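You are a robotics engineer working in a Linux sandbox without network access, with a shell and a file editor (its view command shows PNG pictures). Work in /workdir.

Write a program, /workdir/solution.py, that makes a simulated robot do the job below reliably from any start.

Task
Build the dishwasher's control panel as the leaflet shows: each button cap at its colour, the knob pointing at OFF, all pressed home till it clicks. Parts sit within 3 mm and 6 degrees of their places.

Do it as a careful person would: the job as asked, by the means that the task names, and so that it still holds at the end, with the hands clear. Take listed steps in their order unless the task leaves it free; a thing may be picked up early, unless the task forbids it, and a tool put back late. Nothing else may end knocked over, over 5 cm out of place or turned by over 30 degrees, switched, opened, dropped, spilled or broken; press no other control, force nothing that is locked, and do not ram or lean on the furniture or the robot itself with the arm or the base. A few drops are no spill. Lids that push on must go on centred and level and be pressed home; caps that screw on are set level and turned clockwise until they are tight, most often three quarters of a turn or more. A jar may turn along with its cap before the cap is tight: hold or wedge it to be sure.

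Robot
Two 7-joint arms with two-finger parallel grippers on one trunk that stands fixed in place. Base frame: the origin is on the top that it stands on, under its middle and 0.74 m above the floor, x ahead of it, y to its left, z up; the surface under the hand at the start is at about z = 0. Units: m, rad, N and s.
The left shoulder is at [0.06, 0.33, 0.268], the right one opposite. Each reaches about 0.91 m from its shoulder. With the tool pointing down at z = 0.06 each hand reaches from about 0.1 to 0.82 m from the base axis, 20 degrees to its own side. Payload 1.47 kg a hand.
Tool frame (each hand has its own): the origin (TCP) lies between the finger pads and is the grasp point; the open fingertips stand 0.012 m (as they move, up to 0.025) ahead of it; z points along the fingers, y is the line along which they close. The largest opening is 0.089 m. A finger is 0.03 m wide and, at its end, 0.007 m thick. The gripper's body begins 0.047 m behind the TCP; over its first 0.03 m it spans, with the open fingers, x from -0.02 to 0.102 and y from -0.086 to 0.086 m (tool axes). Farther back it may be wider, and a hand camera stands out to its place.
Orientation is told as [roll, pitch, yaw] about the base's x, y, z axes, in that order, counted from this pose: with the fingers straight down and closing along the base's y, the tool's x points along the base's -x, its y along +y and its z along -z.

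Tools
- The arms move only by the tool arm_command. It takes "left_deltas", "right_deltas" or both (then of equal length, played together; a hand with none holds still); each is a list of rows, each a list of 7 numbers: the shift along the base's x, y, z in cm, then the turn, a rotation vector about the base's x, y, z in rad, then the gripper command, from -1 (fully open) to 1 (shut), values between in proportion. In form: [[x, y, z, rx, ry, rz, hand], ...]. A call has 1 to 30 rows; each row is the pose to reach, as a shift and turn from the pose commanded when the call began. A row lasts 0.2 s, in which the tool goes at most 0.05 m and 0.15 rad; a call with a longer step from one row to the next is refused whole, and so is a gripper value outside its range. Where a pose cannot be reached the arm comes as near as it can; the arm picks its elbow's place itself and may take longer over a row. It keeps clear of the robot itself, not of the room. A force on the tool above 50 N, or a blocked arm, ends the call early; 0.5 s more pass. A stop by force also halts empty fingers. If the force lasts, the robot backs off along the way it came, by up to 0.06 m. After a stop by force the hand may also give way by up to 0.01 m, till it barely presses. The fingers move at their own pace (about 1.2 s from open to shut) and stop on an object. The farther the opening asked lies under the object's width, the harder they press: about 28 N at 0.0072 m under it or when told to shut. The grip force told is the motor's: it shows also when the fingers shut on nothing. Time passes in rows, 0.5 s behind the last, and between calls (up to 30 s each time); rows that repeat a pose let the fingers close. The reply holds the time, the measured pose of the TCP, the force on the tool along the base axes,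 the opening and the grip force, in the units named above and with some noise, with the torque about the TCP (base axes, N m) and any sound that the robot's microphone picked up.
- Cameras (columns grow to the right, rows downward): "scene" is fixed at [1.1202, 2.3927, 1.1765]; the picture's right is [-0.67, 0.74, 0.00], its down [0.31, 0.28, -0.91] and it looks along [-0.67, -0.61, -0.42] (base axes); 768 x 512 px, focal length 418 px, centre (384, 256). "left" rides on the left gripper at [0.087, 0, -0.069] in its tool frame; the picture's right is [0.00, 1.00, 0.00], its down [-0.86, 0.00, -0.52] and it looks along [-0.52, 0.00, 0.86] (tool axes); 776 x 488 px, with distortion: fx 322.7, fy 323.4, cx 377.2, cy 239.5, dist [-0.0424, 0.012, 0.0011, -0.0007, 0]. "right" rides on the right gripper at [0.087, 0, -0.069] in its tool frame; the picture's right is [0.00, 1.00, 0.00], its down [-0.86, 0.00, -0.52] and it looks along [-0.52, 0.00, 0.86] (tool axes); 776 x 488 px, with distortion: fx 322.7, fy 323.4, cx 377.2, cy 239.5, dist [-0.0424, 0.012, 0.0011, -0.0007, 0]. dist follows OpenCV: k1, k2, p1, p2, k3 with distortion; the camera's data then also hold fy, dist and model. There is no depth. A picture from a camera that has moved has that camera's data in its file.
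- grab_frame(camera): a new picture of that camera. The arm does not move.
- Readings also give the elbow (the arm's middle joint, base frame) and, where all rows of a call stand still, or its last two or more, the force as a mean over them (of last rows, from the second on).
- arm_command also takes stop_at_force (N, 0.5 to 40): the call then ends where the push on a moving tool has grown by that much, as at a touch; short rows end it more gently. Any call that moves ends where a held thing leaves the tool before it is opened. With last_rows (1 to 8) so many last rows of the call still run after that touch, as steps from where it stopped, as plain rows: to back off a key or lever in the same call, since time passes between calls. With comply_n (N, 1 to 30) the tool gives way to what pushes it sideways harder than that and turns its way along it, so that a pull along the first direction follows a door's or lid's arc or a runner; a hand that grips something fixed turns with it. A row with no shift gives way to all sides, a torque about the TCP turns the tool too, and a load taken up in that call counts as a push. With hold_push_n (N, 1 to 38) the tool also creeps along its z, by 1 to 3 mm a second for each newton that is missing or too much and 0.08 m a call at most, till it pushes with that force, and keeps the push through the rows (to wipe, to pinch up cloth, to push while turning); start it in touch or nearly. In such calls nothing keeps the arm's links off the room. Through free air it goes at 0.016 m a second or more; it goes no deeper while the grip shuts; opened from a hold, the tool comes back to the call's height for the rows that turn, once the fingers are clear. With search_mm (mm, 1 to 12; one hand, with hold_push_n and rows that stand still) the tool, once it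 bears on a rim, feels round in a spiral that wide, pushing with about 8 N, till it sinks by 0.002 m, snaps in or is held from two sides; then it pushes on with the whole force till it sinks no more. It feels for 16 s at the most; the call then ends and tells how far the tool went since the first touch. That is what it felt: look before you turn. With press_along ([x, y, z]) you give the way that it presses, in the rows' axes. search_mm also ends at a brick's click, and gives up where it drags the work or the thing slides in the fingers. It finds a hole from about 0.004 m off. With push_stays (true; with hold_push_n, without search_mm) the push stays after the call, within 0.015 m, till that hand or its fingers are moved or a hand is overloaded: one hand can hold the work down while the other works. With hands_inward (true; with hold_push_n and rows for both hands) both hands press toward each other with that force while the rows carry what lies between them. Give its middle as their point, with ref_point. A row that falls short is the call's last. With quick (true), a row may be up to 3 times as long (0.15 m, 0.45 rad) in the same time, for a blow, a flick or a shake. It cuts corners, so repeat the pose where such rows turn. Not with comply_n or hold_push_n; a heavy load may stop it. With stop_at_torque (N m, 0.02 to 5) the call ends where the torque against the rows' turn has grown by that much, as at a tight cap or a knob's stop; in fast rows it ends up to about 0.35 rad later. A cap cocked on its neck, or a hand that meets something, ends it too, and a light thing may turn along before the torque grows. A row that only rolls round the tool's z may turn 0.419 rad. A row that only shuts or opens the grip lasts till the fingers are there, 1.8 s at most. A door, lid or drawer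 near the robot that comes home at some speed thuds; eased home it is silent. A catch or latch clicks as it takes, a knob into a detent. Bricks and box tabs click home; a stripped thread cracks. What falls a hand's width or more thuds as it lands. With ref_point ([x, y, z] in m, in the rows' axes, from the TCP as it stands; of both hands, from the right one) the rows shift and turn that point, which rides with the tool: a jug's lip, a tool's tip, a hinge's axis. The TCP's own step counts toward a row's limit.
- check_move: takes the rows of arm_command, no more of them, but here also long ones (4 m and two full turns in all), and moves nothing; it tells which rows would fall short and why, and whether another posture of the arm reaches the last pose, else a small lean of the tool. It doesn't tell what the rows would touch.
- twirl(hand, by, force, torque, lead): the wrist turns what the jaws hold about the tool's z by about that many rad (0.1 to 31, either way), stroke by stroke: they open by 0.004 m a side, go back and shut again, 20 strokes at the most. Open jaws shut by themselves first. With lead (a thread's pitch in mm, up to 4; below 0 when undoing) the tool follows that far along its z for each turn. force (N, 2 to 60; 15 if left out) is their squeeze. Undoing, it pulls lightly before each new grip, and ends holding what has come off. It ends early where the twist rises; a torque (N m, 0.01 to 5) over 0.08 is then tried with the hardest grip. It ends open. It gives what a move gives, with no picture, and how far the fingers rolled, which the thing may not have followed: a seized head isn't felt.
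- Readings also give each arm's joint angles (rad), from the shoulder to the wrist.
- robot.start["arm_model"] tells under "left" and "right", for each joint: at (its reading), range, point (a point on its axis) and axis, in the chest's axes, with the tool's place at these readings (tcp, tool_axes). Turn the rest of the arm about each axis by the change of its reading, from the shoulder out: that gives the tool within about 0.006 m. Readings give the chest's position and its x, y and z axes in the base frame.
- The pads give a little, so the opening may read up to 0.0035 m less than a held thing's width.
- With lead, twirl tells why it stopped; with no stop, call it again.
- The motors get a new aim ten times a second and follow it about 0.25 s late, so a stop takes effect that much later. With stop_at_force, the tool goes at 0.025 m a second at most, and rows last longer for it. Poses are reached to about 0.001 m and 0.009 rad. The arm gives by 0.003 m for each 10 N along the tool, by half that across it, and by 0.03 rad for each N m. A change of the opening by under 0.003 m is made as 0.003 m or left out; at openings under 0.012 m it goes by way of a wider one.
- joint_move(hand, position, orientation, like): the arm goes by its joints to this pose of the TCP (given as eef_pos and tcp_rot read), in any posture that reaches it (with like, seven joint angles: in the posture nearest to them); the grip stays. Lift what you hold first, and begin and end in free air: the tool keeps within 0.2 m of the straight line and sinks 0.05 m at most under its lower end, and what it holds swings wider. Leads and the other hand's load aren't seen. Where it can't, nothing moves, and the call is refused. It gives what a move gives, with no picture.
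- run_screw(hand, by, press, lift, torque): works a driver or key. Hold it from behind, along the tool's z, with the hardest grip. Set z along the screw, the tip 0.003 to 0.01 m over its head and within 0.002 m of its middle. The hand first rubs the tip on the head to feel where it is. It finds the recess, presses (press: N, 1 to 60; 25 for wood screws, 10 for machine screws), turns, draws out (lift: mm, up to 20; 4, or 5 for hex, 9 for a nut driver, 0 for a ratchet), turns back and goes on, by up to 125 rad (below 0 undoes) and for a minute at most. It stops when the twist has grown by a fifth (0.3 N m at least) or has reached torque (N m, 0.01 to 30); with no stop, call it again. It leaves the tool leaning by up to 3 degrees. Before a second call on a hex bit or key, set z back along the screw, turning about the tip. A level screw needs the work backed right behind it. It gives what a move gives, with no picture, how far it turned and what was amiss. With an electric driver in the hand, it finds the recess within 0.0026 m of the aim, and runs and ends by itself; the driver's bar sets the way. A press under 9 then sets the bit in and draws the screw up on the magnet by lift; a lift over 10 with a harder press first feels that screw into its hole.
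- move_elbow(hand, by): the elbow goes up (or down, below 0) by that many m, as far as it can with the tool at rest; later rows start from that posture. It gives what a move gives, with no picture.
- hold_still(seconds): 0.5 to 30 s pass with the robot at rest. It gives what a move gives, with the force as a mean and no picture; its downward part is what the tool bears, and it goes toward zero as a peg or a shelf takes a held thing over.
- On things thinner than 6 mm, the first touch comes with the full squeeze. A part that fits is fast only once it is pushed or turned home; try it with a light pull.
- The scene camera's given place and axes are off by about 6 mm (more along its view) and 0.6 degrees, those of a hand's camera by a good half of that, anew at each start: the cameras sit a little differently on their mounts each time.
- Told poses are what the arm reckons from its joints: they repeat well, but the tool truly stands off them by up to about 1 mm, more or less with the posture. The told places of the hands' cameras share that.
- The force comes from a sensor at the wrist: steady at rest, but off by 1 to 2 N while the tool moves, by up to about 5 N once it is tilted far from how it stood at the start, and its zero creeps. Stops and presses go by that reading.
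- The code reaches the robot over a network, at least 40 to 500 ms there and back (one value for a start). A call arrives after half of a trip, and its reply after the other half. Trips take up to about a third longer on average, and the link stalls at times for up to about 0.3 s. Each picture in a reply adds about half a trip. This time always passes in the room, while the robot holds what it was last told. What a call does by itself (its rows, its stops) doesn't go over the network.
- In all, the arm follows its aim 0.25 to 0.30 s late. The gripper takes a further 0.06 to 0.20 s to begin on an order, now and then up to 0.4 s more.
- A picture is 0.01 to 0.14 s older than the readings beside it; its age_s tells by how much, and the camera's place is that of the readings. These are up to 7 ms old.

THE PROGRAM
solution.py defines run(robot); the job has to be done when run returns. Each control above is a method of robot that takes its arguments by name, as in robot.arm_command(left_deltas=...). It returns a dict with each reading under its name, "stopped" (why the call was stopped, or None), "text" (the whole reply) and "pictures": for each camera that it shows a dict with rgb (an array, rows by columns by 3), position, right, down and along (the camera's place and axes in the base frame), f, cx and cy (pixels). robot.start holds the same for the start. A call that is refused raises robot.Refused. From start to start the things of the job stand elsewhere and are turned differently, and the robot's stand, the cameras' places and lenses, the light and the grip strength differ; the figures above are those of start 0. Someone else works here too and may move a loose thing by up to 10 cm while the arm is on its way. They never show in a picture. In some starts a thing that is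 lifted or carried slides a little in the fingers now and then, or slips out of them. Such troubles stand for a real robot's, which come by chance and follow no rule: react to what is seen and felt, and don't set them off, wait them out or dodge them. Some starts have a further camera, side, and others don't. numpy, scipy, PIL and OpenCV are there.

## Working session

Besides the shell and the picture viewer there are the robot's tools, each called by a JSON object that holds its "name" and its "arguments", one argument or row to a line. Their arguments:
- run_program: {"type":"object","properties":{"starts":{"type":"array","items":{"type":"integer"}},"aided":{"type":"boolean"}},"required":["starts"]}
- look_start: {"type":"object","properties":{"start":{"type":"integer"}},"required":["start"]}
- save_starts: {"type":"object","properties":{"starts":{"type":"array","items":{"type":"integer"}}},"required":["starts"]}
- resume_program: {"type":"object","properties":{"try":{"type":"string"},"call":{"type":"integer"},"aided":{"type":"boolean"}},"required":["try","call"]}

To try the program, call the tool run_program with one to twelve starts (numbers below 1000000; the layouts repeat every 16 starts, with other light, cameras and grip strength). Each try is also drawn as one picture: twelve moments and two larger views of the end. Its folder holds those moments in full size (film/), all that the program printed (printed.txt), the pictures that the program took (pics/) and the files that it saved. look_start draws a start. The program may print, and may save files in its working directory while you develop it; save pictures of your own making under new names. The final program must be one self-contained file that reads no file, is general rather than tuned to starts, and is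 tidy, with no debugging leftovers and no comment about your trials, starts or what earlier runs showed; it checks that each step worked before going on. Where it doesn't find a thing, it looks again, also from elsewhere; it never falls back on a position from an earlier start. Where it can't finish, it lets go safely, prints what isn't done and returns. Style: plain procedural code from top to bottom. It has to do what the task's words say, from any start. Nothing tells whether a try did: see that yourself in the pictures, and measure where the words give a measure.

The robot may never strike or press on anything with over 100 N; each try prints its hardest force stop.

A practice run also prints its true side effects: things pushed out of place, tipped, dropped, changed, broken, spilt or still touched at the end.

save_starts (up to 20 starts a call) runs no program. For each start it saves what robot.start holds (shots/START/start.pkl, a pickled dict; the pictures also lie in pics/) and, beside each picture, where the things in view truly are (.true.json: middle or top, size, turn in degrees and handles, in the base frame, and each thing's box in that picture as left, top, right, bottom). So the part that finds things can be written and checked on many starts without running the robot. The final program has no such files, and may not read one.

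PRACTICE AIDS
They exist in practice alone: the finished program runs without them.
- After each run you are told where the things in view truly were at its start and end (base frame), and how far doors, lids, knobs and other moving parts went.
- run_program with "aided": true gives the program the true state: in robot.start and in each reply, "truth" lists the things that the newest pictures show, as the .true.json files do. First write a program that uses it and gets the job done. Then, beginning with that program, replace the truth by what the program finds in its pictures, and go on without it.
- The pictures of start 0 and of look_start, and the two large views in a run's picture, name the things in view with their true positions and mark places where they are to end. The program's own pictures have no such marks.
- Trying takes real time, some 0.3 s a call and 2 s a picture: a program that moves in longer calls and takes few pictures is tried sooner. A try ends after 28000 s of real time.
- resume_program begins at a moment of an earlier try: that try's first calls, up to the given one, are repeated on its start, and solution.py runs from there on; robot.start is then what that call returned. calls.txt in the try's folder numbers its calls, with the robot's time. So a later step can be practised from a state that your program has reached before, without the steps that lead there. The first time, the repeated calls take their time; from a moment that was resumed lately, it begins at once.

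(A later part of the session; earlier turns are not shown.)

```bash
cd /workdir && wc -l main.py && sed -n 1,400p main.py
```

```text
1156 main.py
"""Builds the dishwasher's control panel with the left hand and its camera.

Parts are found by colour and shape, and measured by fitting their outlines to the picture.
Each one is gripped, lowered into its place by touch, let go and pressed home with the fingertips.
A part that has moved is looked for again, and one that has fallen over is tipped back onto its foot.
A pose is (x, y, z of the foot, yaw, pitch and, where it matters, roll) in the base frame; the tables are in mm.
"""
import cv2
import numpy as np
from scipy.optimize import least_squares
from scipy.spatial.transform import Rotation

MM = 0.001
UP = np.array([0.0, 0.0, 1.0])
SHOULDER = np.array([0.06, 0.33])
CAMERA_PLACE = np.array([0.087, 0.0, -0.069])
CAMERA_AXES = np.array([[0, 1, 0], [-0.8559, 0, -0.5171], [-0.5171, 0, 0.8559]])
FULL_OPENING = 0.089
FINGERTIP = 0.025
CARRY_HEIGHT = 0.078
HOVER = 0.024
MAX_LEAN = 0.46
TIPPING_LEAN = 1.05
LOOKOUTS = [(0.47, 0.2), (0.24, 0.2), (0.7, 0.2), (0.8, 0.33), (0.8, 0.05), (0.5, 0.03), (0.28, 0.05), (0.5, 0.38)]
NUDGES = [(0, 0), (0, 0), (2, 0), (-2, 0), (0, 2), (0, -2)]

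ARM = {}      # commanded pose and opening, width of what is gripped, last reply, whether a click was heard
SCENE = {}    # camera mount error, white balance, height of the sheet, loose parts, kinds of part that have fallen
WORK = {}     # pose of the case, what covers it, the solids built so far, pictures since it was last touched


# ---------------------------------------------------------------- the parts

def solid(x, y, size, low, high, bevel=0.0):
    """Corners of an upright box (size is length and width) or cylinder (size is the diameter)."""
    if np.ndim(size):
        unit = np.array([[1, 1], [-1, 1], [-1, -1], [1, -1]])
    else:
        angle = np.arange(32) * np.pi / 16
        unit = np.c_[np.cos(angle), np.sin(angle)]
    half = np.array(size) / 2
    rings = [(half, low), (half, high - bevel), (half - bevel, high)]
    return MM * np.vstack([np.c_[unit * h + (x, y), np.full(len(unit), z)] for h, z in rings])


def block(size, height, foot=2.0, bevel=0.0):
    """Outline and top face of a plain part, from the height at which its foot shows."""
    return [solid(0, 0, size, foot, height, bevel), solid(0, 0, np.array(size) - 2 * bevel, height, height)]


def on_side(corners, length, level):
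    """An upright solid laid down, with its top toward +x and its axis at this level."""
    return corners[:, ::-1] * (1, 1, -1) + MM * np.array([-length / 2, 0, level])


BUTTONS = (-44, -71, -98)
DIAL = -132
CASE = [solid(0, 0, (344, 84), 2.5, 35.5)]
WALLS = [solid(x, y, size, 0, 36) for x, y, size in
         ((0, -41, (344, 2)), (0, 41, (344, 2)), (-171, 0, (2, 84)), (171, 0, (2, 84)))]
BOARD = ([solid(0, 0, (316, 59.7), 0.2, 1.8), solid(18, 0, (24, 26), 2, 20, 1), solid(DIAL - 0.4, 0, 23.2, 2, 10.8),
          solid(-14, 0, (19, 38.6), 2, 6.5), solid(54.2, 0, 23, 4, 5.8), solid(54.2, 0, 18.1, 5.8, 5.8),
          solid(-148, -20, 7.5, 1.6, 1.6), solid(148, 0, 7.5, 1.6, 1.6)]
         + [solid(x, 0, (23.3, 27.4), 1.8, 4.8) for x in (86.4, 119.4)]
         + [solid(x, 0, 17.4, 2, 11) for x in BUTTONS])
FRONT = ([solid(0, 0, (345, 84.6), 5.5, 9), solid(39.5, 0, (71.5, 15.4), 9, 25, 2), solid(DIAL, 0, 18, 9, 9)]
         + [solid(x, 0, 14, 9, 9) for x in BUTTONS]
         + [solid(x, -20, (17.6, 7.5), 9, 9) for x in BUTTONS]
         + [solid(-14, y, 7, 9, 9) for y in (-11, 0, 11)])
POINTER = [solid(0, -10.3, (3.7, 14.5), 18.5, 18.5)]

# size, height: of the main body.  grip: where along it, how wide, and fingertips' height over its foot.
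# seat: height of its foot when it rests in its place, and the leeway of that.  top: of what is pressed, over its foot.
PARTS = {
    "case": dict(model=CASE, colour="grey", size=(344, 84), height=36),
    "circuit board": dict(model=BOARD, colour="green", size=(316, 60), height=2, badge=("yellow", 18, 20),
                          grip=(18, 26, 5), seat=(12, 2.5), top=20, clicks=False),
    "front": dict(model=FRONT, colour="white", size=(344, 84), height=9, badge=("teal", 55, 25),
                  grip=(22, 16, 11), seat=(32.4, 1.8), top=25, clicks=True),
    "relay": dict(model=block((15.8, 19.8), 18), colour="blue", size=(16, 20), height=18,
                  grip=(0, 20, 6), seat=(15.3, 1.7), top=18, clicks=True),
    "light guide": dict(model=block((12, 31.8), 20.5), colour="orange", size=(12, 32), height=20,
                        grip=(0, 32, 8), seat=(14, 2.5), top=28, clicks=False),
    "buzzer": dict(model=block(15.4, 16) + [solid(0, 0, 3.4, 16, 16)], colour="black", size=16, height=16,
                   grip=(0, 16, 6), seat=(15.3, 1.7), top=16, clicks=True),
    "stem": dict(model=block(12, 33, 13, 1.2), colour="plain", shade=(0.98, 9), size=12, height=33,
                 grip=(0, 12, 15), seat=(14, 2.5), top=33, clicks=False),
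    "dial shaft": dict(model=block(15.7, 36, 1.5, 1.3), colour="plain", shade=(0.55, 1.02), size=16, height=36,
                       grip=(0, 16, 18), seat=(14, 2.5), top=36, clicks=False),
    "knob": dict(model=block(35.3, 18, 1, 1), colour="black", size=36, height=18,
                 grip=(0, 36, 4), seat=(41.5, 2.5), top=18, clicks=True),
    **{colour + " cap": dict(model=block(19.1, 12, 0, 0.8), colour=colour, size=20, height=12,
                             grip=(0, 19.6, 2.5), seat=(41.5, 2.5), top=12, clicks=True)
       for colour in ("red", "yellow", "green")},
}
LONG = ("case", "circuit board", "front")
SMALL = [name for name in PARTS if name not in LONG]
ONE_WAY_ROUND = ("circuit board", "front", "knob", "light guide lying")

# The other stances in which a part can come to rest, and the ring in which each stem stands.
for name in [name for name in SMALL if not np.ndim(PARTS[name]["size"])]:
    width, length = PARTS[name]["grip"][1], PARTS[name]["height"]
    PARTS[name]["bare"] = [solid(0, 0, width - 0.4, 1, length, 1)]
    PARTS[name + " lying"] = dict(model=[on_side(solid(0, 0, width - 0.4, 0, length, 1), length, width / 2)],
                                  colour=PARTS[name]["colour"], size=(length, width), height=width,
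                                  grip=(0, width, max(2, width / 2 - 8)), top=width / 2 + 6)
PARTS["relay lying"] = dict(model=block((17.8, 19.8), 16, 0.7), colour="blue", size=(18, 20), height=16,
                            grip=(0, 20, 4), top=16)
PARTS["relay on end"] = dict(model=block((17.8, 15.8), 20, 0.7), colour="blue", size=(18, 16), height=20,
                             grip=(0, 16, 6), top=20)
PARTS["light guide lying"] = dict(colour="orange", size=(28, 32), height=12, grip=(0, 32, 2), top=12,
                                  model=[corners - (0.0037, 0, 0) for corners in block((20.5, 31.8), 12)]
                                  + [on_side(solid(0, y, 5, 20.5, 28, 1.5), 28, 6) for y in (-11, 0, 11)])
STANCES = {name: [stance for stance in PARTS if stance.startswith(name)] for name in SMALL}
PARTS.update({name + " upside down": PARTS[name] for name in SMALL}, ring=dict(size=21, height=13))

# Range of hue in degrees, and least saturation.
HUES = {"red": (-20, 15, 0.3), "orange": (17, 36, 0.5), "yellow": (38, 62, 0.42), "green": (105, 160, 0.17),
        "teal": (162, 195, 0.25), "blue": (200, 240, 0.3)}


# ---------------------------------------------------------------- geometry

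def rotation(yaw, pitch=0.0, roll=0.0):
    return Rotation.from_euler("xyz", [roll, pitch, yaw]).as_matrix()


def tool_turn(yaw, lean):
    """The tool's axes with the camera on the far side and the fingers leaning outward by lean."""
    return rotation(yaw, -lean) @ np.diag([1.0, -1.0, -1.0])


def placed(points, pose):
    return np.asarray(points) @ rotation(*pose[3:]).T + pose[:3]


def yaw_of(turn):
    return np.arctan2(turn[1, 0], turn[0, 0])


def wrap(angle, period=2 * np.pi):
    return (angle + period / 2) % period - period / 2


def angle_between(turn, other):
    return Rotation.from_matrix(turn @ other.T).magnitude()


def lean_for(point):
    """The lean at which the arm reaches a point on the sheet."""
    distance = np.linalg.norm(point[:2] - SHOULDER)
    return np.interp(distance, [0.1, 0.13, 0.152, 0.204, 0.256, 0.66, 0.7, 0.755, 0.8, 0.83, 0.86, 0.89],
                     [-0.55, -0.42, -0.3, -0.12, 0, 0, 0.15, 0.3, 0.42, 0.55, 0.7, 0.95])


def bearing_of(point):
    return np.arctan2(point[1] - SHOULDER[1], point[0] - SHOULDER[0])


def facing(point):
    """The yaw at which leaning helps the arm to reach a point."""
    bearing = bearing_of(point)
    return np.clip(bearing - np.clip(bearing, -0.25, 0.25), -0.6, 0.6) if abs(lean_for(point)) > 0.05 else 0.0


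def gap_to(points, name, pose):
    """Level distance of each point from a part."""
    local = (points - pose[:2]) @ rotation(pose[3])[:2, :2]
    half = MM * np.array(PARTS[name]["size"]) / 2
    if half.ndim:
        return np.linalg.norm(np.maximum(np.abs(local) - half, 0), axis=1)
    return np.linalg.norm(local, axis=1) - half


def is_raised(pose):
    return pose[2] > SCENE["sheet"] + 0.005


def gaps(points, level, taper=0.3):
    """Distances of the points from each thing that stands higher than this level, less room for the fingers' taper."""
    local = (points - WORK["pose"][:2]) @ rotation(WORK["pose"][3])[:2, :2]
    things = [(gap_to(points, name, pose), MM * PARTS[name]["height"]) for name, pose in SCENE["loose"]]
    for corners in WORK["solids"]:
        low, high = corners.min(0), corners.max(0)
        things.append((np.linalg.norm(local - np.clip(local, low[:2], high[:2]), axis=1), high[2]))
    return np.array([1.0] + [gap.min() - taper * (top - level) for gap, top in things if top > level])


def is_free(pose):
    """Whether a part that is being looked for could be at this place, on the sheet or on the work."""
    point = pose[None, :2]
    on_work = gap_to(point, "case", WORK["pose"])[0] < 0.003
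    if is_raised(pose):
        return on_work and gaps(point, pose[2] - SCENE["sheet"] + 0.01, 0).min() > 0.002
    return not on_work and all(gap_to(point, name, at)[0] > 0.003 for name, at in SCENE["loose"] if name != "ring")


# ---------------------------------------------------------------- pictures

def take_view(robot):
    """A picture of the left camera, whose place is reckoned from the reading of the tool."""
    reply = note(robot.grab_frame(camera="left"))
    picture = reply["pictures"]["left"]
    u, _, vt = np.linalg.svd(np.array([picture["right"], picture["down"], picture["along"]]).T)
    log = cv2.GaussianBlur(np.log(picture["rgb"].astype(np.float32) + 40), (0, 0), 0.7)
    view = dict(picture, axes=u @ vt, tool=u @ vt @ CAMERA_AXES, tcp=tool_place(),
                tone=log @ np.float32([[0.2, 0.2, 0.2], [1, -1, 0], [0.5, 0.5, -1]]).T)
    view["free"] = clear_of_fingers(view, ARM["reply"]["left_opening"])
    return view


def camera(view, mount=None):
    mount = SCENE["mount"] if mount is None else mount
    eye = view["tcp"] + view["tool"] @ CAMERA_PLACE + view["axes"] @ mount[:3]
    return eye, view["axes"] @ Rotation.from_rotvec(mount[3:]).as_matrix()


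def project(view, points, mount=None):
    eye, axes = camera(view, mount)
    local = (points - eye) @ axes
    depth = np.maximum(local[..., 2], 1e-3)
    x, y = local[..., 0] / depth, local[..., 1] / depth
    k1, k2, p1, p2 = view["dist"][:4]
    r2 = np.minimum(x * x + y * y, 4)
    scale = 1 + k1 * r2 + k2 * r2 * r2
    return np.stack([view["f"] * (x * scale + 2 * p1 * x * y + p2 * (r2 + 2 * x * x)) + view["cx"],
                     view["fy"] * (y * scale + p1 * (r2 + 2 * y * y) + 2 * p2 * x * y) + view["cy"]], -1)


def lookup(image, pixels):
    """The image's values at these pixels; zero outside it."""
    grid = np.clip(pixels, -1e4, 1e4).astype(np.float32).reshape(-1, pixels.shape[-2], 2)
    return cv2.remap(image, grid, None, cv2.INTER_LINEAR).reshape(pixels.shape[:-1] + image.shape[2:])


def clear_of_fingers(view, opening):
    mask = np.zeros(view["rgb"].shape[:2], np.uint8)
    mask[5:-5, 5:-5] = 1
    tip = np.interp(opening, [0.04, 0.067, FULL_OPENING], [FINGERTIP, 0.02, 0.012])
    for side in (-1, 1):
        pad = np.array([(0.015, 0, 0), (-0.015, 0, 0), (-0.015, 0, -0.055)]) + (0, side * opening / 2, tip)
        inner = project(view, pad @ view["tool"].T + view["tcp"])
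        outer = inner[0] + np.array([(280, 260), (135, 112), (92, 85), (58, 38), (24, -2)]) * (side, 1)
        cv2.fillPoly(mask, [np.vstack([inner, (inner[2, 0], outer[0, 1]), outer]).astype(np.int32)], 0)
    return cv2.erode(mask, np.ones((5, 5), np.uint8)).astype(np.float32)


def white_of(view):
    """The colour cast, from the palest part of a picture."""
    pixels = view["rgb"].reshape(-1, 3).astype(np.float32)
    palest = pixels[(pixels.min(1) >= np.percentile(pixels.min(1), 88)) & (pixels.max(1) < 250)]
    return np.median(palest / palest.mean(1, keepdims=True), 0) if len(palest) else np.ones(3, np.float32)


def colours(view):
    """A mask for each colour, and under "shade" the brightness as a share of the wooden sheet's."""
    if "colours" not in view:
        rgb = cv2.GaussianBlur(view["rgb"].astype(np.float32), (0, 0), 0.8) / SCENE["white"] + 1
        hue, saturation, value = cv2.split(cv2.cvtColor(rgb, cv2.COLOR_RGB2HSV))
        hue = (hue + 60) % 360 - 60
        warmth = (rgb[..., 0] - rgb[..., 2]) / value
        masks = {name: (hue > low) & (hue < high) & (saturation > least) for name, (low, high, least) in HUES.items()}
        masks["wood"] = (hue > 15) & (hue < 58) & (warmth > 0.1) & (saturation < 0.45)
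        wood = value[masks["wood"] & (view["free"] > 0)]
        shade = value / np.median(wood if len(wood) > 5000 else value)
        masks["plain"] = (warmth < 0.1) & (saturation < 0.28)
        masks["white"] = masks["plain"] & (shade > 0.85)
        masks["grey"] = masks["plain"] & (shade <= 0.85)
        masks["black"] = (shade < 0.5) & (saturation < 0.35) & ((warmth < 0.1) | (shade < 0.27))
        view["colours"] = {name: mask * view["free"] for name, mask in masks.items()}
        view["colours"]["shade"] = shade
    return view["colours"]


def colour_share(view, colour, pose, x, y, z, radius):
    """How much of a level patch on a part has this colour; None where it is out of sight."""
    patch = MM * np.array([(x + i * radius, y + j * radius, z) for i in (-1, 0, 1) for j in (-1, 0, 1)])
    pixels = project(view, placed(patch, pose))
    seen = lookup(view["free"], pixels) > 0.99
    return lookup(colours(view)[colour], pixels)[seen].mean() if seen.sum() > 2 else None


# ---------------------------------------------------------------- fitting outlines

def outline(view, model, pose):
    """Points on the outlines of a model's solids and the way these run there, in the model's frame."""
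    eye = camera(view)[0]
    points, ways = [], []
    for corners in model:
        rays = placed(corners, pose) - eye
        hull = cv2.convexHull((rays[:, :2] / -rays[:, 2:]).astype(np.float32), returnPoints=False)
        ring = corners[hull[:, 0]]
        sides = np.roll(ring, -1, 0) - ring
        lengths = np.linalg.norm(sides, axis=1)
        ends = np.cumsum(lengths)
        count = int(np.clip(ends[-1] / 0.002, 12, 140))
        at = (np.arange(count) + 0.5) * ends[-1] / count
        i = np.searchsorted(ends, at)
        ways.append(sides[i] / lengths[i, None])
        points.append(ring[i] + ways[-1] * (at - ends[i] + lengths[i])[:, None])
    return np.vstack(points), np.vstack(ways)


def match_edges(view, model, pose, reach):
    """Looks up to reach pixels across the outline for edges.

    Gives the model's points that have one, the edges' pixels and normals, and how many points were in sight.
    """
    points, ways = outline(view, model, pose)
    pixels = project(view, placed(points, pose))
    seen = lookup(view["free"], pixels) > 0.99
    points, ways, pixels = points[seen], ways[seen], pixels[seen]
    if not len(points):
        return points, pixels, pixels, 0
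    along = project(view, placed(points + 1e-4 * ways, pose)) - pixels
    along /= np.linalg.norm(along, axis=1, keepdims=True) + 1e-12
    normal = np.c_[-along[:, 1], along[:, 0]]
    steps = np.arange(-reach - 1.5, reach + 1.51, 0.5)
    rays = pixels[:, None] + normal[:, None] * steps[:, None]
    profile = sum(lookup(view["tone"], rays + k * along[:, None]) for k in (-1.2, 0, 1.2)) / 3
    slope = np.linalg.norm(profile[:, 4:] - profile[:, :-4], axis=2) * (lookup(view["free"], rays[:, 2:-2]) > 0.5)
    best = (slope[:, 1:-1] / (1 + 0.5 * (steps[3:-3] / reach) ** 2)).argmax(1) + 1
    before, peak, after = (slope[np.arange(len(best)), best + k] for k in (-1, 0, 1))
    shift = steps[best + 2] + 0.25 * np.clip((before - after) / np.minimum(before - 2 * peak + after, -1e-6), -2, 2)
    good = (peak > 0.03) & (np.minimum(before, after) > 0) & (peak >= 0.98 * np.maximum(before, after))
    return points[good], (pixels + normal * shift[:, None])[good], normal[good], len(points)


def misfit(view, edges, pose, mount=None):
    points, found, normal, _ = edges
    return ((project(view, placed(points, pose), mount) - found) * normal).sum(1)


def fit(views, model, pose, slack, reach=8):
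    """Moves a pose, each number by about its slack at most, till the model's outline lies on edges.

    Gives the pose and the share of the outline in sight that does.
    """
    pose, slack, change = np.array(pose, float), np.array(slack, float), np.zeros(len(slack))
    for within in (reach, reach / 2, 2.5, 1.5):
        within = max(round(2 * within) / 2, 1.5)
        edges = [match_edges(view, model, pose + change * slack, within) for view in views]

        def residual(c):
            return np.concatenate([misfit(v, e, pose + c * slack) for v, e in zip(views, edges)] + [c])

        result = least_squares(residual, change, loss="cauchy", f_scale=within / 3, max_nfev=12)
        change = result.x
    return pose + change * slack, (np.abs(result.fun[:-len(slack)]) < 1).sum() / max(sum(e[3] for e in edges), 20)


def pointer_yaw(view, pose):
    """The yaw of the knob, taken as 0 where its white line points along -y."""
    yaws = np.radians(np.arange(-180, 180, 3))
    spokes = MM * np.array([[(side, -r, 18) for r in range(5, 15)] for side in (0, -4, 4)])
    tones = lookup(view["tone"][..., 0].copy(), project(view, np.array([spokes @ rotation(a).T for a in yaws]) + pose[:3]))
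    rough = yaws[np.percentile(tones[:, 0] - tones[:, 1:].max(1), 30, axis=1).argmax()]
    return fit([view], POINTER, (*pose[:3], rough, 0), (0.003, 0.003, 0, 0.3, 0), 4)[0][3]


def measure(view, name, pose, rise=0.0, reach=8):
    """Fits a part that is about at this pose. Gives the pose and how well it fits: 0 if it isn't that part."""
    part = PARTS[name]
    is_box = np.ndim(part["size"]) > 0
    pose, share = fit([view], part["model"], pose, (0.005, 0.005, rise, 0.08 * is_box, 0, 0)[:len(pose)], reach)
    if name == "knob":
        pose[3] = pointer_yaw(view, pose)
    colour, x, z = part.get("badge", (part["colour"], 0, part["height"]))
    coloured = colour_share(view, colour, pose, x, 0, z, min(np.min(part["size"]) / 4, 5))
    despite_glare = name == "case" or (name not in LONG and share > 0.6)
    return pose, share if despite_glare or (coloured or 0) > 0.3 else 0.0


# ---------------------------------------------------------------- finding things

def stencils(size, yaw, step):
    """Weights that average over a part's footprint, and over a band round it."""
    half = MM * np.array(size) / 2
    count = int((np.linalg.norm(half) + 5 * step) / step)
    grid = np.stack(np.meshgrid(*[np.arange(-count, count + 1) * step] * 2), -1) @ rotation(yaw)[:2, :2]
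    outside = (np.abs(grid) - half).max(-1) if half.ndim else np.linalg.norm(grid, axis=-1) - half
    masks = outside < -0.3 * step, (outside > 0.7 * step) & (outside < 4 * step)
    return [(mask / mask.sum()).astype(np.float32) for mask in masks]


def candidates(view, name, z):
    """Rough poses at which a picture shows a patch of a part's colour and shape."""
    part, masks = PARTS[name], colours(view)
    step, span, yaws = (0.004, 0.44, 45) if name in LONG else (0.0015, 0.3, 8 if np.ndim(part["size"]) else 1)
    eye, axes = camera(view)
    middle = eye + axes[:, 2] * (z - eye[2]) / axes[2, 2]
    x, y = np.meshgrid(*[middle[k] + np.arange(-span, span, step) for k in (0, 1)])
    levels = [project(view, np.stack([x, y, np.full_like(x, z + h * MM * part["height"])], -1)) for h in (0.45, 1)]
    own, wood, seen = (sum(lookup(mask, level) for level in levels) / 2
                       for mask in (masks[part["colour"]], masks["wood"], view["free"]))
    score, best_yaw = np.zeros(x.shape), np.zeros(x.shape)
    for yaw in np.arange(yaws) * np.pi / yaws - np.pi / 2 * (yaws > 1):
        inside, band = stencils(part["size"], yaw, step)
        own_in, seen_in, own_by, seen_by, wood_by = (
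            cv2.filter2D(image, -1, weights, borderType=cv2.BORDER_CONSTANT)
```

```bash
cd /workdir && sed -n 400,800p main.py
```

```text
            cv2.filter2D(image, -1, weights, borderType=cv2.BORDER_CONSTANT)
            for image, weights in ((own, inside), (seen, inside), (own, band), (seen, band), (wood, band)))
        value = own_in / np.maximum(seen_in, 0.9) - own_by / np.maximum(seen_by, 0.3)
        if z < SCENE["sheet"] + 0.005:
            value *= wood_by > 0.25 * np.maximum(seen_by, 0.3)
        best_yaw[value > score] = yaw
        score = np.maximum(score, value)
    poses = []
    while score.max() > 0.3 and len(poses) < (2 if name in LONG else 8):
        peak = np.unravel_index(score.argmax(), score.shape)
        poses.append(np.array([x[peak], y[peak], z, best_yaw[peak], 0]))
        score[gap_to(np.c_[x.ravel(), y.ravel()], name, poses[-1]).reshape(x.shape) < 0.01] = 0
    return poses


def spot(view, name, z=None, rise=0.0):
    """The poses of all parts of one kind that stand upright in a picture, best first."""
    part, found = PARTS[name], []
    for rough in candidates(view, name, SCENE["sheet"] if z is None else z):
        ways = (0, np.pi) if "badge" in part else (0,)
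        pose, share = max((measure(view, name, rough + (0, 0, 0, way, 0), rise, 8 if name in LONG else 4)
                           for way in ways), key=lambda result: result[1])
        low, high = part.get("shade", (-1, 9))
        shade = colour_share(view, "shade", pose, 0, 0, part["height"], 2) or 0
        if share > (0.3 if name in LONG else 0.45) and low < shade < high:
            found.append((share, pose))
    return [pose for _, pose in sorted(found, key=lambda result: -result[0])]


def look_from(robot, eye, yaw, lean):
    turn = tool_turn(yaw, lean)
    rise_to_carry_height(robot)
    move(robot, eye - turn @ CAMERA_PLACE, turn)
    return take_view(robot)


def look_at(robot, x, y):
    """A picture from high above, with this place on the sheet near its middle."""
    marks = [0.13, 0.24, 0.47, 0.7, 0.95]
    eye = (np.interp(x, marks, [0.34, 0.36, 0.5, 0.7, 0.8]), np.clip(y, 0, 0.45), np.interp(x, [0.5, 0.9], [0.36, 0.3]))
    return look_from(robot, np.array(eye), 0, np.interp(x, marks, [0.1, 0.2, 0.45, 0.55, 0.7]))


def lookouts(near):
    """Where to look: first where the part was last, then elsewhere."""
    return ([] if near is None else [near[:2]]) + LOOKOUTS


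def find_long(robot, name, near=None, z=None, rise=0.0):
    """Looks for the case, the circuit board or the front. Gives its pose or None."""
    set_opening(robot, FULL_OPENING)
    for x, y in lookouts(near):
        found = spot(look_at(robot, x, y), name, z, rise)
        if found:
            return found[0]
    return None


def blob_middle(view, colour, point):
    """The middle of the patch of this colour that is largest, and near where this point shows."""
    _, _, stats, middles = cv2.connectedComponentsWithStats(colours(view)[colour].astype(np.uint8))
    merit = stats[1:, cv2.CC_STAT_AREA] / (np.linalg.norm(middles[1:] - project(view, point), axis=1) + 60)
    return middles[1 + merit.argmax()] if len(merit) else project(view, point)


def find_askew(robot, name, near):
    """Measures a long part that has fallen and may lie tilted: first its handle, then its outline. Its pose or None."""
    colour, _, top = PARTS[name]["badge"]
    handle = PARTS[name]["model"][1].mean(0) * (1, 1, 0) + MM * (top - 9) * UP
    guess = placed(handle, near)
    set_opening(robot, FULL_OPENING)
    views = [look_from(robot, np.array([guess[0], guess[1] + 0.12 * side, 0.26]), 1.4 * side, 0) for side in (-1, 1)]
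    pixels = [blob_middle(view, colour, guess) for view in views]
    point = least_squares(lambda p: np.ravel([project(view, p) for view in views]) - np.ravel(pixels), guess).x
    if np.linalg.norm(point - guess) > 0.12:
        return None
    starts = [(near[3] + yaw, 0, roll) for yaw in np.arange(-3, 4) * 0.07 for roll in np.arange(-2, 3) * 0.25]
    slack = (0.004, 0.004, 0.004, 0.05, 0.06, 0.15)
    pose, share = max((fit(views, PARTS[name]["model"], (*(point - rotation(*turn) @ handle), *turn), slack, 10)
                       for turn in starts), key=lambda result: result[1])
    return pose if share > 0.3 else None


def best_stance(views, name, rough):
    """How well a small part fits at about this place, in the stance that fits best; that stance; and its pose."""
    results, rise = [], 0.002 * (is_raised(rough) and len(views) > 1)
    for stance in STANCES[name]:
        part = PARTS[stance]
        is_box = np.ndim(part["size"]) > 0
        model = part["model"] if is_box else part["bare"]
        patches = [pose for pose in candidates(views[0], stance, rough[2]) if np.linalg.norm(pose[:2] - rough[:2]) < 0.015]
        turns = np.arange(12 if stance in ONE_WAY_ROUND else 6) * np.pi / 6 if is_box else [0]
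        for start in [rough] + [(*patch[:3], yaw, 0) for patch in patches[:1] for yaw in turns]:
            pose = fit(views, model, start, (0.005, 0.005, rise, 0.2 * is_box, 0))[0]
            shares = [fit([view], model, pose, (0.002, 0.002, 0, 0.03 * is_box, 0), 4)[1] for view in views]
            results.append((np.mean(shares), stance, pose))
    return max(results, key=lambda result: result[0])


def stands_on_its_top(views, name, pose):
    """The buzzer and the knob have a pale mark on top, and a cap is hollow below."""
    part, angles = PARTS[name], np.arange(48) * np.pi / 24
    radii = part["size"] * np.r_[np.linspace(0, 0.33, 8), 0.41]
    face = pose[:3] + MM * np.array([[(r * np.cos(a), r * np.sin(a), part["height"]) for a in angles] for r in radii])
    tones = [lookup(view["tone"][..., 0].copy(), project(view, face)) for view in views]
    contrast = np.array([tone[:-1] - np.median(tone[-1]) for tone in tones]).reshape(len(views), -1)
    if part["colour"] == "black":
        return contrast.max(1).mean() < 0.18
    return name.endswith("cap") and contrast.min(1).mean() < -0.27


def examine(robot, name, rough):
    """Looks closely, from two sides, at what lies here. Gives its stance and pose, or None if it isn't this part."""
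    views = []
    for roll in (-0.6, 0.6):
        turn = tool_turn(facing(rough), lean_for(rough)) @ rotation(roll)
        move(robot, rough[:3] - 0.078 * turn[:, 2] / abs(turn[2, 2]), turn)
        views.append(take_view(robot))
    share, stance, pose = best_stance(views, name, rough)
    if share < 0.33:
        return None
    if not np.ndim(PARTS[stance]["size"]) and stands_on_its_top(views, name, pose):
        stance += " upside down"
    if stance == "knob":
        pose[3] = pointer_yaw(views[0], pose)
    for i, (kind, at) in enumerate(SCENE["loose"]):
        if kind in SMALL and np.linalg.norm(at[:2] - pose[:2]) < 0.05:
            seen, share = measure(views[0], kind, at)
            SCENE["loose"][i] = (kind, seen if share > 0.45 else at)
    return stance, pose


def find_small(robot, name, near):
    """Looks for a small part in any stance; if it has fallen, also on the work. Gives its stance and pose, or None."""
    levels, examined = [SCENE["sheet"]], []
    if name in SCENE["fallen"]:
        levels.append(SCENE["sheet"] + cover_height() + MM * PARTS[WORK["cover"]]["height"])
    set_opening(robot, FULL_OPENING)
    for x, y in lookouts(near):
        view = look_at(robot, x, y)
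        roughs = [pose for z in levels for stance in STANCES[name] for pose in candidates(view, stance, z)
                  if is_free(pose) and np.linalg.norm(pose[:2] - SHOULDER) < 0.9]
        for rough in sorted(roughs, key=lambda pose: np.linalg.norm(pose[:2] - (x, y))):
            if all(np.linalg.norm(rough[:3] - other[:3]) > 0.012 for other in examined):
                share, _, pose = best_stance([view], name, rough)
                if share > 0.4:
                    examined.append(rough)
                    found = examine(robot, name, pose)
                    if found:
                        return found
    return None


def calibrate(views, poses):
    """Fits the camera's mount, the sheet's height and the long parts' poses to pictures from several sides."""
    def unpack(x):
        return [np.array([a, b, x[6], yaw, 0]) for a, b, yaw in x[7:].reshape(-1, 3)]

    x = np.r_[SCENE["mount"], SCENE["sheet"], np.ravel([pose[[0, 1, 3]] for pose in poses])]
    for reach in (18, 12, 8, 5, 3, 2, 1.5):
        edges = [(view, k, match_edges(view, PARTS[name]["model"][:1 if reach > 5 else None], pose, reach))
                 for view in views for k, (name, pose) in enumerate(zip(LONG, unpack(x)))]

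        def residual(x):
            poses = unpack(x)
            return np.concatenate([misfit(v, e, poses[k], x[:6]) for v, k, e in edges] + [x[:6] / 0.01])

        result = least_squares(residual, x, loss="cauchy", f_scale=reach / 3, x_scale=1e-3, max_nfev=10)
        x = result.x
        SCENE.update(mount=x[:6], sheet=x[6])
    return unpack(x), (np.abs(result.fun) < 1).sum() / max(sum(e[3] for _, _, e in edges), 1)


def label_side(views, pose):
    """Above 0 where the case's yellow label is on the +y wall of this pose, below 0 where it is on the other."""
    votes = 0
    for view in views:
        side = (rotation(pose[3]).T @ (camera(view)[0] - pose[:3]))[1]
        if abs(side) > 0.08:
            shares = [colour_share(view, "yellow", pose, x, 42 * np.sign(side), z, 0)
                      for x in range(-22, 23, 4) for z in (16, 20, 24)]
            if None not in shares:
                votes += np.sign(side) * (np.mean(shares) - 0.15)
    return votes


def marked_caps(views, front):
    """The cap for each button, read from the marks on the front."""
    def share(colour, x):
        return sum(colour_share(view, colour, front, x, -20, 9, 2) or 0 for view in views)

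    return [(max(("red", "yellow", "green"), key=lambda colour: share(colour, x)) + " cap", x) for x in BUTTONS]


def survey(robot):
    """Finds all parts and calibrates the camera. Gives the steps of the leaflet, or None."""
    overviews = [look_at(robot, x, y) for x, y in LOOKOUTS[:3]]
    SCENE["white"] = white_of(overviews[0])
    poses = []
    for name in LONG:
        found = [pose for view in overviews[:1] for pose in spot(view, name, rise=0.01)]
        poses.append(found[0] if found else find_long(robot, name, rise=0.01))
        if poses[-1] is None:
            print("Can't find the %s." % name)
            return None
    SCENE["sheet"] = np.median([pose[2] for pose in poses])
    middle = np.array([*poses[0][:2], 0.23])
    views = [look_from(robot, middle + offset, yaw, lean) for offset, yaw, lean in
             (((0.02, 0, 0.01), 0, 0.45), ((0, -0.145, 0), -1.4, 0), ((0.09, 0, 0), 0, 0), ((0, 0.145, 0), 1.4, 0))]
    (case, board, front), share = calibrate(views + overviews[::2], poses)
    caps = marked_caps(views, front)
    if share < 0.3 or len({name for name, _ in caps}) < len(caps):
        print("The pictures of the case, the circuit board and the front don't agree.")
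        return None
    case[3] = wrap(case[3] + np.pi * (label_side(views, case) < 0))
    WORK.update(pose=case, cover="case", solids=list(WALLS), views=views)
    SCENE["homes"] = {"circuit board": board, "front": front}
    SCENE["loose"] = list(SCENE["homes"].items())
    for name in SMALL:
        for view in overviews:
            for pose in spot(view, name):
                if is_free(pose):
                    SCENE["loose"] += [(name, pose)] + [("ring", pose)] * (name == "stem")
    return ([("circuit board", 0), ("relay", 119.4), ("relay", 86.5), ("light guide", -14), ("buzzer", 54.2)]
            + [("stem", x) for x in BUTTONS] + [("dial shaft", DIAL), ("front", 0)] + caps + [("knob", DIAL)])


# ---------------------------------------------------------------- keeping track of the case

def cover_height():
    return MM * PARTS[WORK["cover"]].get("seat", (0,))[0]


def work_model():
    raised = [corners + cover_height() * UP for corners in PARTS[WORK["cover"]]["model"]]
    return CASE + raised[1:] if WORK["cover"] == "circuit board" else raised


def track_work(view):
    """Brings the case's pose up to date with a new picture; False if it doesn't show the case there."""
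    slack = (0.003, 0.003, 0, 0.02, 0)
    pose, share = fit([view], work_model(), WORK["pose"], slack)
    if share < 0.25:
        return False
    if np.linalg.norm(pose[:2] - WORK["pose"][:2]) > 0.003:
        WORK.update(pose=pose, views=[])
    WORK["views"].append(view)
    WORK["pose"] = fit(WORK["views"], work_model(), pose, slack, 3)[0]
    return True


def locate_work(robot):
    """With an empty hand: measures the case from above both ends, and searches for it if it has gone."""
    for _ in range(2):
        ends = [placed([x, 0, 0.07], WORK["pose"]) for x in (-0.07, 0.08)]
        yaw = wrap(WORK["pose"][3], np.pi)
        if all([track_work(look_from(robot, end + rotation(yaw) @ (0.05, 0, 0.13), yaw, 0.1)) for end in ends]):
            return True
        found = find_long(robot, WORK["cover"], WORK["pose"], SCENE["sheet"] + cover_height())
        if found is None:
            return False
        yaw = WORK["pose"][3] + wrap(found[3] - WORK["pose"][3], np.pi)
        WORK.update(pose=np.array([*found[:2], SCENE["sheet"], yaw, 0]), views=[])
    return False


def place_on_work(name, x, nudge=(0, 0)):
    """The pose of a part in its place."""
    foot = placed(MM * np.array([x + nudge[0], nudge[1], PARTS[name]["seat"][0]]), WORK["pose"])
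    return np.array([*foot, WORK["pose"][3] if name in ONE_WAY_ROUND else wrap(WORK["pose"][3], np.pi), 0])


# ---------------------------------------------------------------- moving the arm

def note(reply):
    if "left_eef_pos" in reply:
        ARM["reply"] = reply
    if any(word in str(reply.get("heard", "")) for word in ("snap", "click")):
        ARM["clicked"] = True
    return reply


def tool_place(hand="left"):
    return np.array(ARM["reply"][hand + "_eef_pos"])


def tool_axes(hand="left"):
    return Rotation.from_euler("xyz", ARM["reply"][hand + "_tcp_rot"]).as_matrix() @ np.diag([-1.0, 1.0, -1.0])


def straight_rows(shift, turn_from, turn_to, opening, step):
    twist = Rotation.from_matrix(turn_to @ turn_from.T).as_rotvec()
    count = int(np.clip(np.ceil(max(np.linalg.norm(shift) / step, np.linalg.norm(twist) / 0.13)), 1, 30))
    grip = float(np.clip(1 - 2 * opening / FULL_OPENING, -1, 1))
    return [(np.r_[100 * shift, twist] * i / count).tolist() + [grip] for i in range(1, count + 1)]


def move(robot, place, turn=None, step=0.04, **options):
    """Moves the left tool in a straight line; False if it was stopped."""
    turn = ARM["turn"] if turn is None else turn
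    rows = straight_rows(place - ARM["place"], ARM["turn"], turn, ARM["opening"], step)
    stopped = note(robot.arm_command(left_deltas=rows, **options))["stopped"]
    ARM.update(place=np.array(place), turn=turn)
    if stopped:
        ARM["place"] = tool_place()
        if angle_between(tool_axes(), turn) > 0.02:
            ARM["turn"] = tool_axes()
    return not stopped


def settle(robot, place, turn=None, step=0.04):
    """Moves to a pose and corrects what the readings then show to be left over."""
    turn = ARM["turn"] if turn is None else turn
    move(robot, place, turn, step)
    for _ in range(4):
        error, twisted = place - tool_place(), angle_between(tool_axes(), turn) > 0.008
        if np.linalg.norm(error[:2]) < 0.00045 and abs(error[2]) < 0.0015 and not twisted:
            break
        ARM["place"] = place - error * (1 if np.linalg.norm(error) > 0.001 else 0.7)
        if twisted:
            ARM["turn"] = tool_axes()
        move(robot, place, turn)
    return np.linalg.norm(place - tool_place()) < 0.003


def set_opening(robot, opening):
    if opening != ARM["opening"]:
        ARM["opening"] = opening
        move(robot, ARM["place"])


def tip_drop(turn):
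    """How far the lowest corner of the fingertips lies below the TCP."""
    return FINGERTIP * abs(turn[2, 2]) + 0.015 * abs(turn[2, 0])


def at_carry_height(place, turn):
    return np.array([*place[:2], SCENE["sheet"] + CARRY_HEIGHT + tip_drop(turn)])


def rise_to_carry_height(robot):
    above = at_carry_height(ARM["place"], ARM["turn"])
    return ARM["place"][2] > above[2] - 0.003 or move(robot, above, step=0.02)


def travel(robot, place, turn):
    """Goes over everything to the point above this place; False if it was stopped."""
    return rise_to_carry_height(robot) and move(robot, np.maximum(at_carry_height(place, turn), place), turn)


def touch_down(robot, depth, force):
    """Goes straight down till the force is felt; False if it never was."""
    return not move(robot, ARM["place"] - depth * UP, step=0.002, stop_at_force=force)


def push_down(robot, force):
    """Pushes on something firm. The aim slants toward the shoulder, which the arm's give turns into a plumb push."""
    outward = np.r_[ARM["place"][:2] - SHOULDER, 0]
    reach = np.linalg.norm(outward)
    way = -UP - np.interp(reach, [0.36, 0.59], [0.55, 0.42]) * outward / reach
    move(robot, ARM["place"] + 0.035 * way, step=0.0022, stop_at_force=force)


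def get_ready(robot):
    """Parks the right hand high up and brings the left one over the sheet."""
    place = tool_place("right")
    for target, turn in (((*place[:2], max(place[2], 0.4)), tool_axes("right")),
                         ((0.53, -0.14, 0.47), tool_turn(np.pi - 0.35, 0))):
        rows = straight_rows(np.array(target) - tool_place("right"), tool_axes("right"), turn, FULL_OPENING, 0.04)
        note(robot.arm_command(right_deltas=rows))
    ARM.update(place=np.array([0.45, 0.25, 0.27]), turn=tool_turn(0, 0.3), opening=FULL_OPENING)
    note(robot.joint_move(hand="left", position=ARM["place"].tolist(), orientation=[0, 0.3, np.pi],
                          like=[0.2, -0.3, 0, 2.3, 0, 0.9, 0.2]))


# ---------------------------------------------------------------- picking up

def grip_yaws(name, pose):
    """The yaws at which the hand can grip a part, the usual one first."""
    square, along_case = wrap(pose[3], np.pi), wrap(WORK["pose"][3], np.pi)
    if name in LONG or name == "knob":
        turn = wrap(WORK["pose"][3] - pose[3])
        usual = min((square - np.pi, square, square + np.pi), key=lambda yaw: max(abs(yaw), abs(wrap(yaw + turn))))
        return [usual] + [usual + change for change in (-0.4, -0.2, 0.2, 0.4) if name == "knob"]
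    if np.ndim(PARTS[name]["size"]):
        return [square, square - np.copysign(np.pi / 2, square), along_case, along_case - np.copysign(np.pi / 2, along_case)]
    return (along_case if is_raised(pose) else facing(pose)) + 0.4 * np.array([0, 1, -1, 2, -2, 3, -3, 4, -4])


def plan_grip(name, pose, rank):
    """The best way to grip a part, or a lesser one.

    Gives the hand's yaw and lean, its shift along the pads, the part's width between them and the play at each side.
    """
    part, yaws, plans = PARTS[name], grip_yaws(name, pose), []
    along, width, tips = MM * np.array(part["grip"])
    point = placed([along, 0, 0], pose)
    for yaw in yaws:
        askew = np.abs([np.sin(yaw - pose[3]), np.cos(yaw - pose[3])]) if np.ndim(part["size"]) else (0, 1)
        across = np.dot(askew, (MM * np.ravel(part["size"])[0], width))
        helps = np.cos(yaw - bearing_of(point))
```

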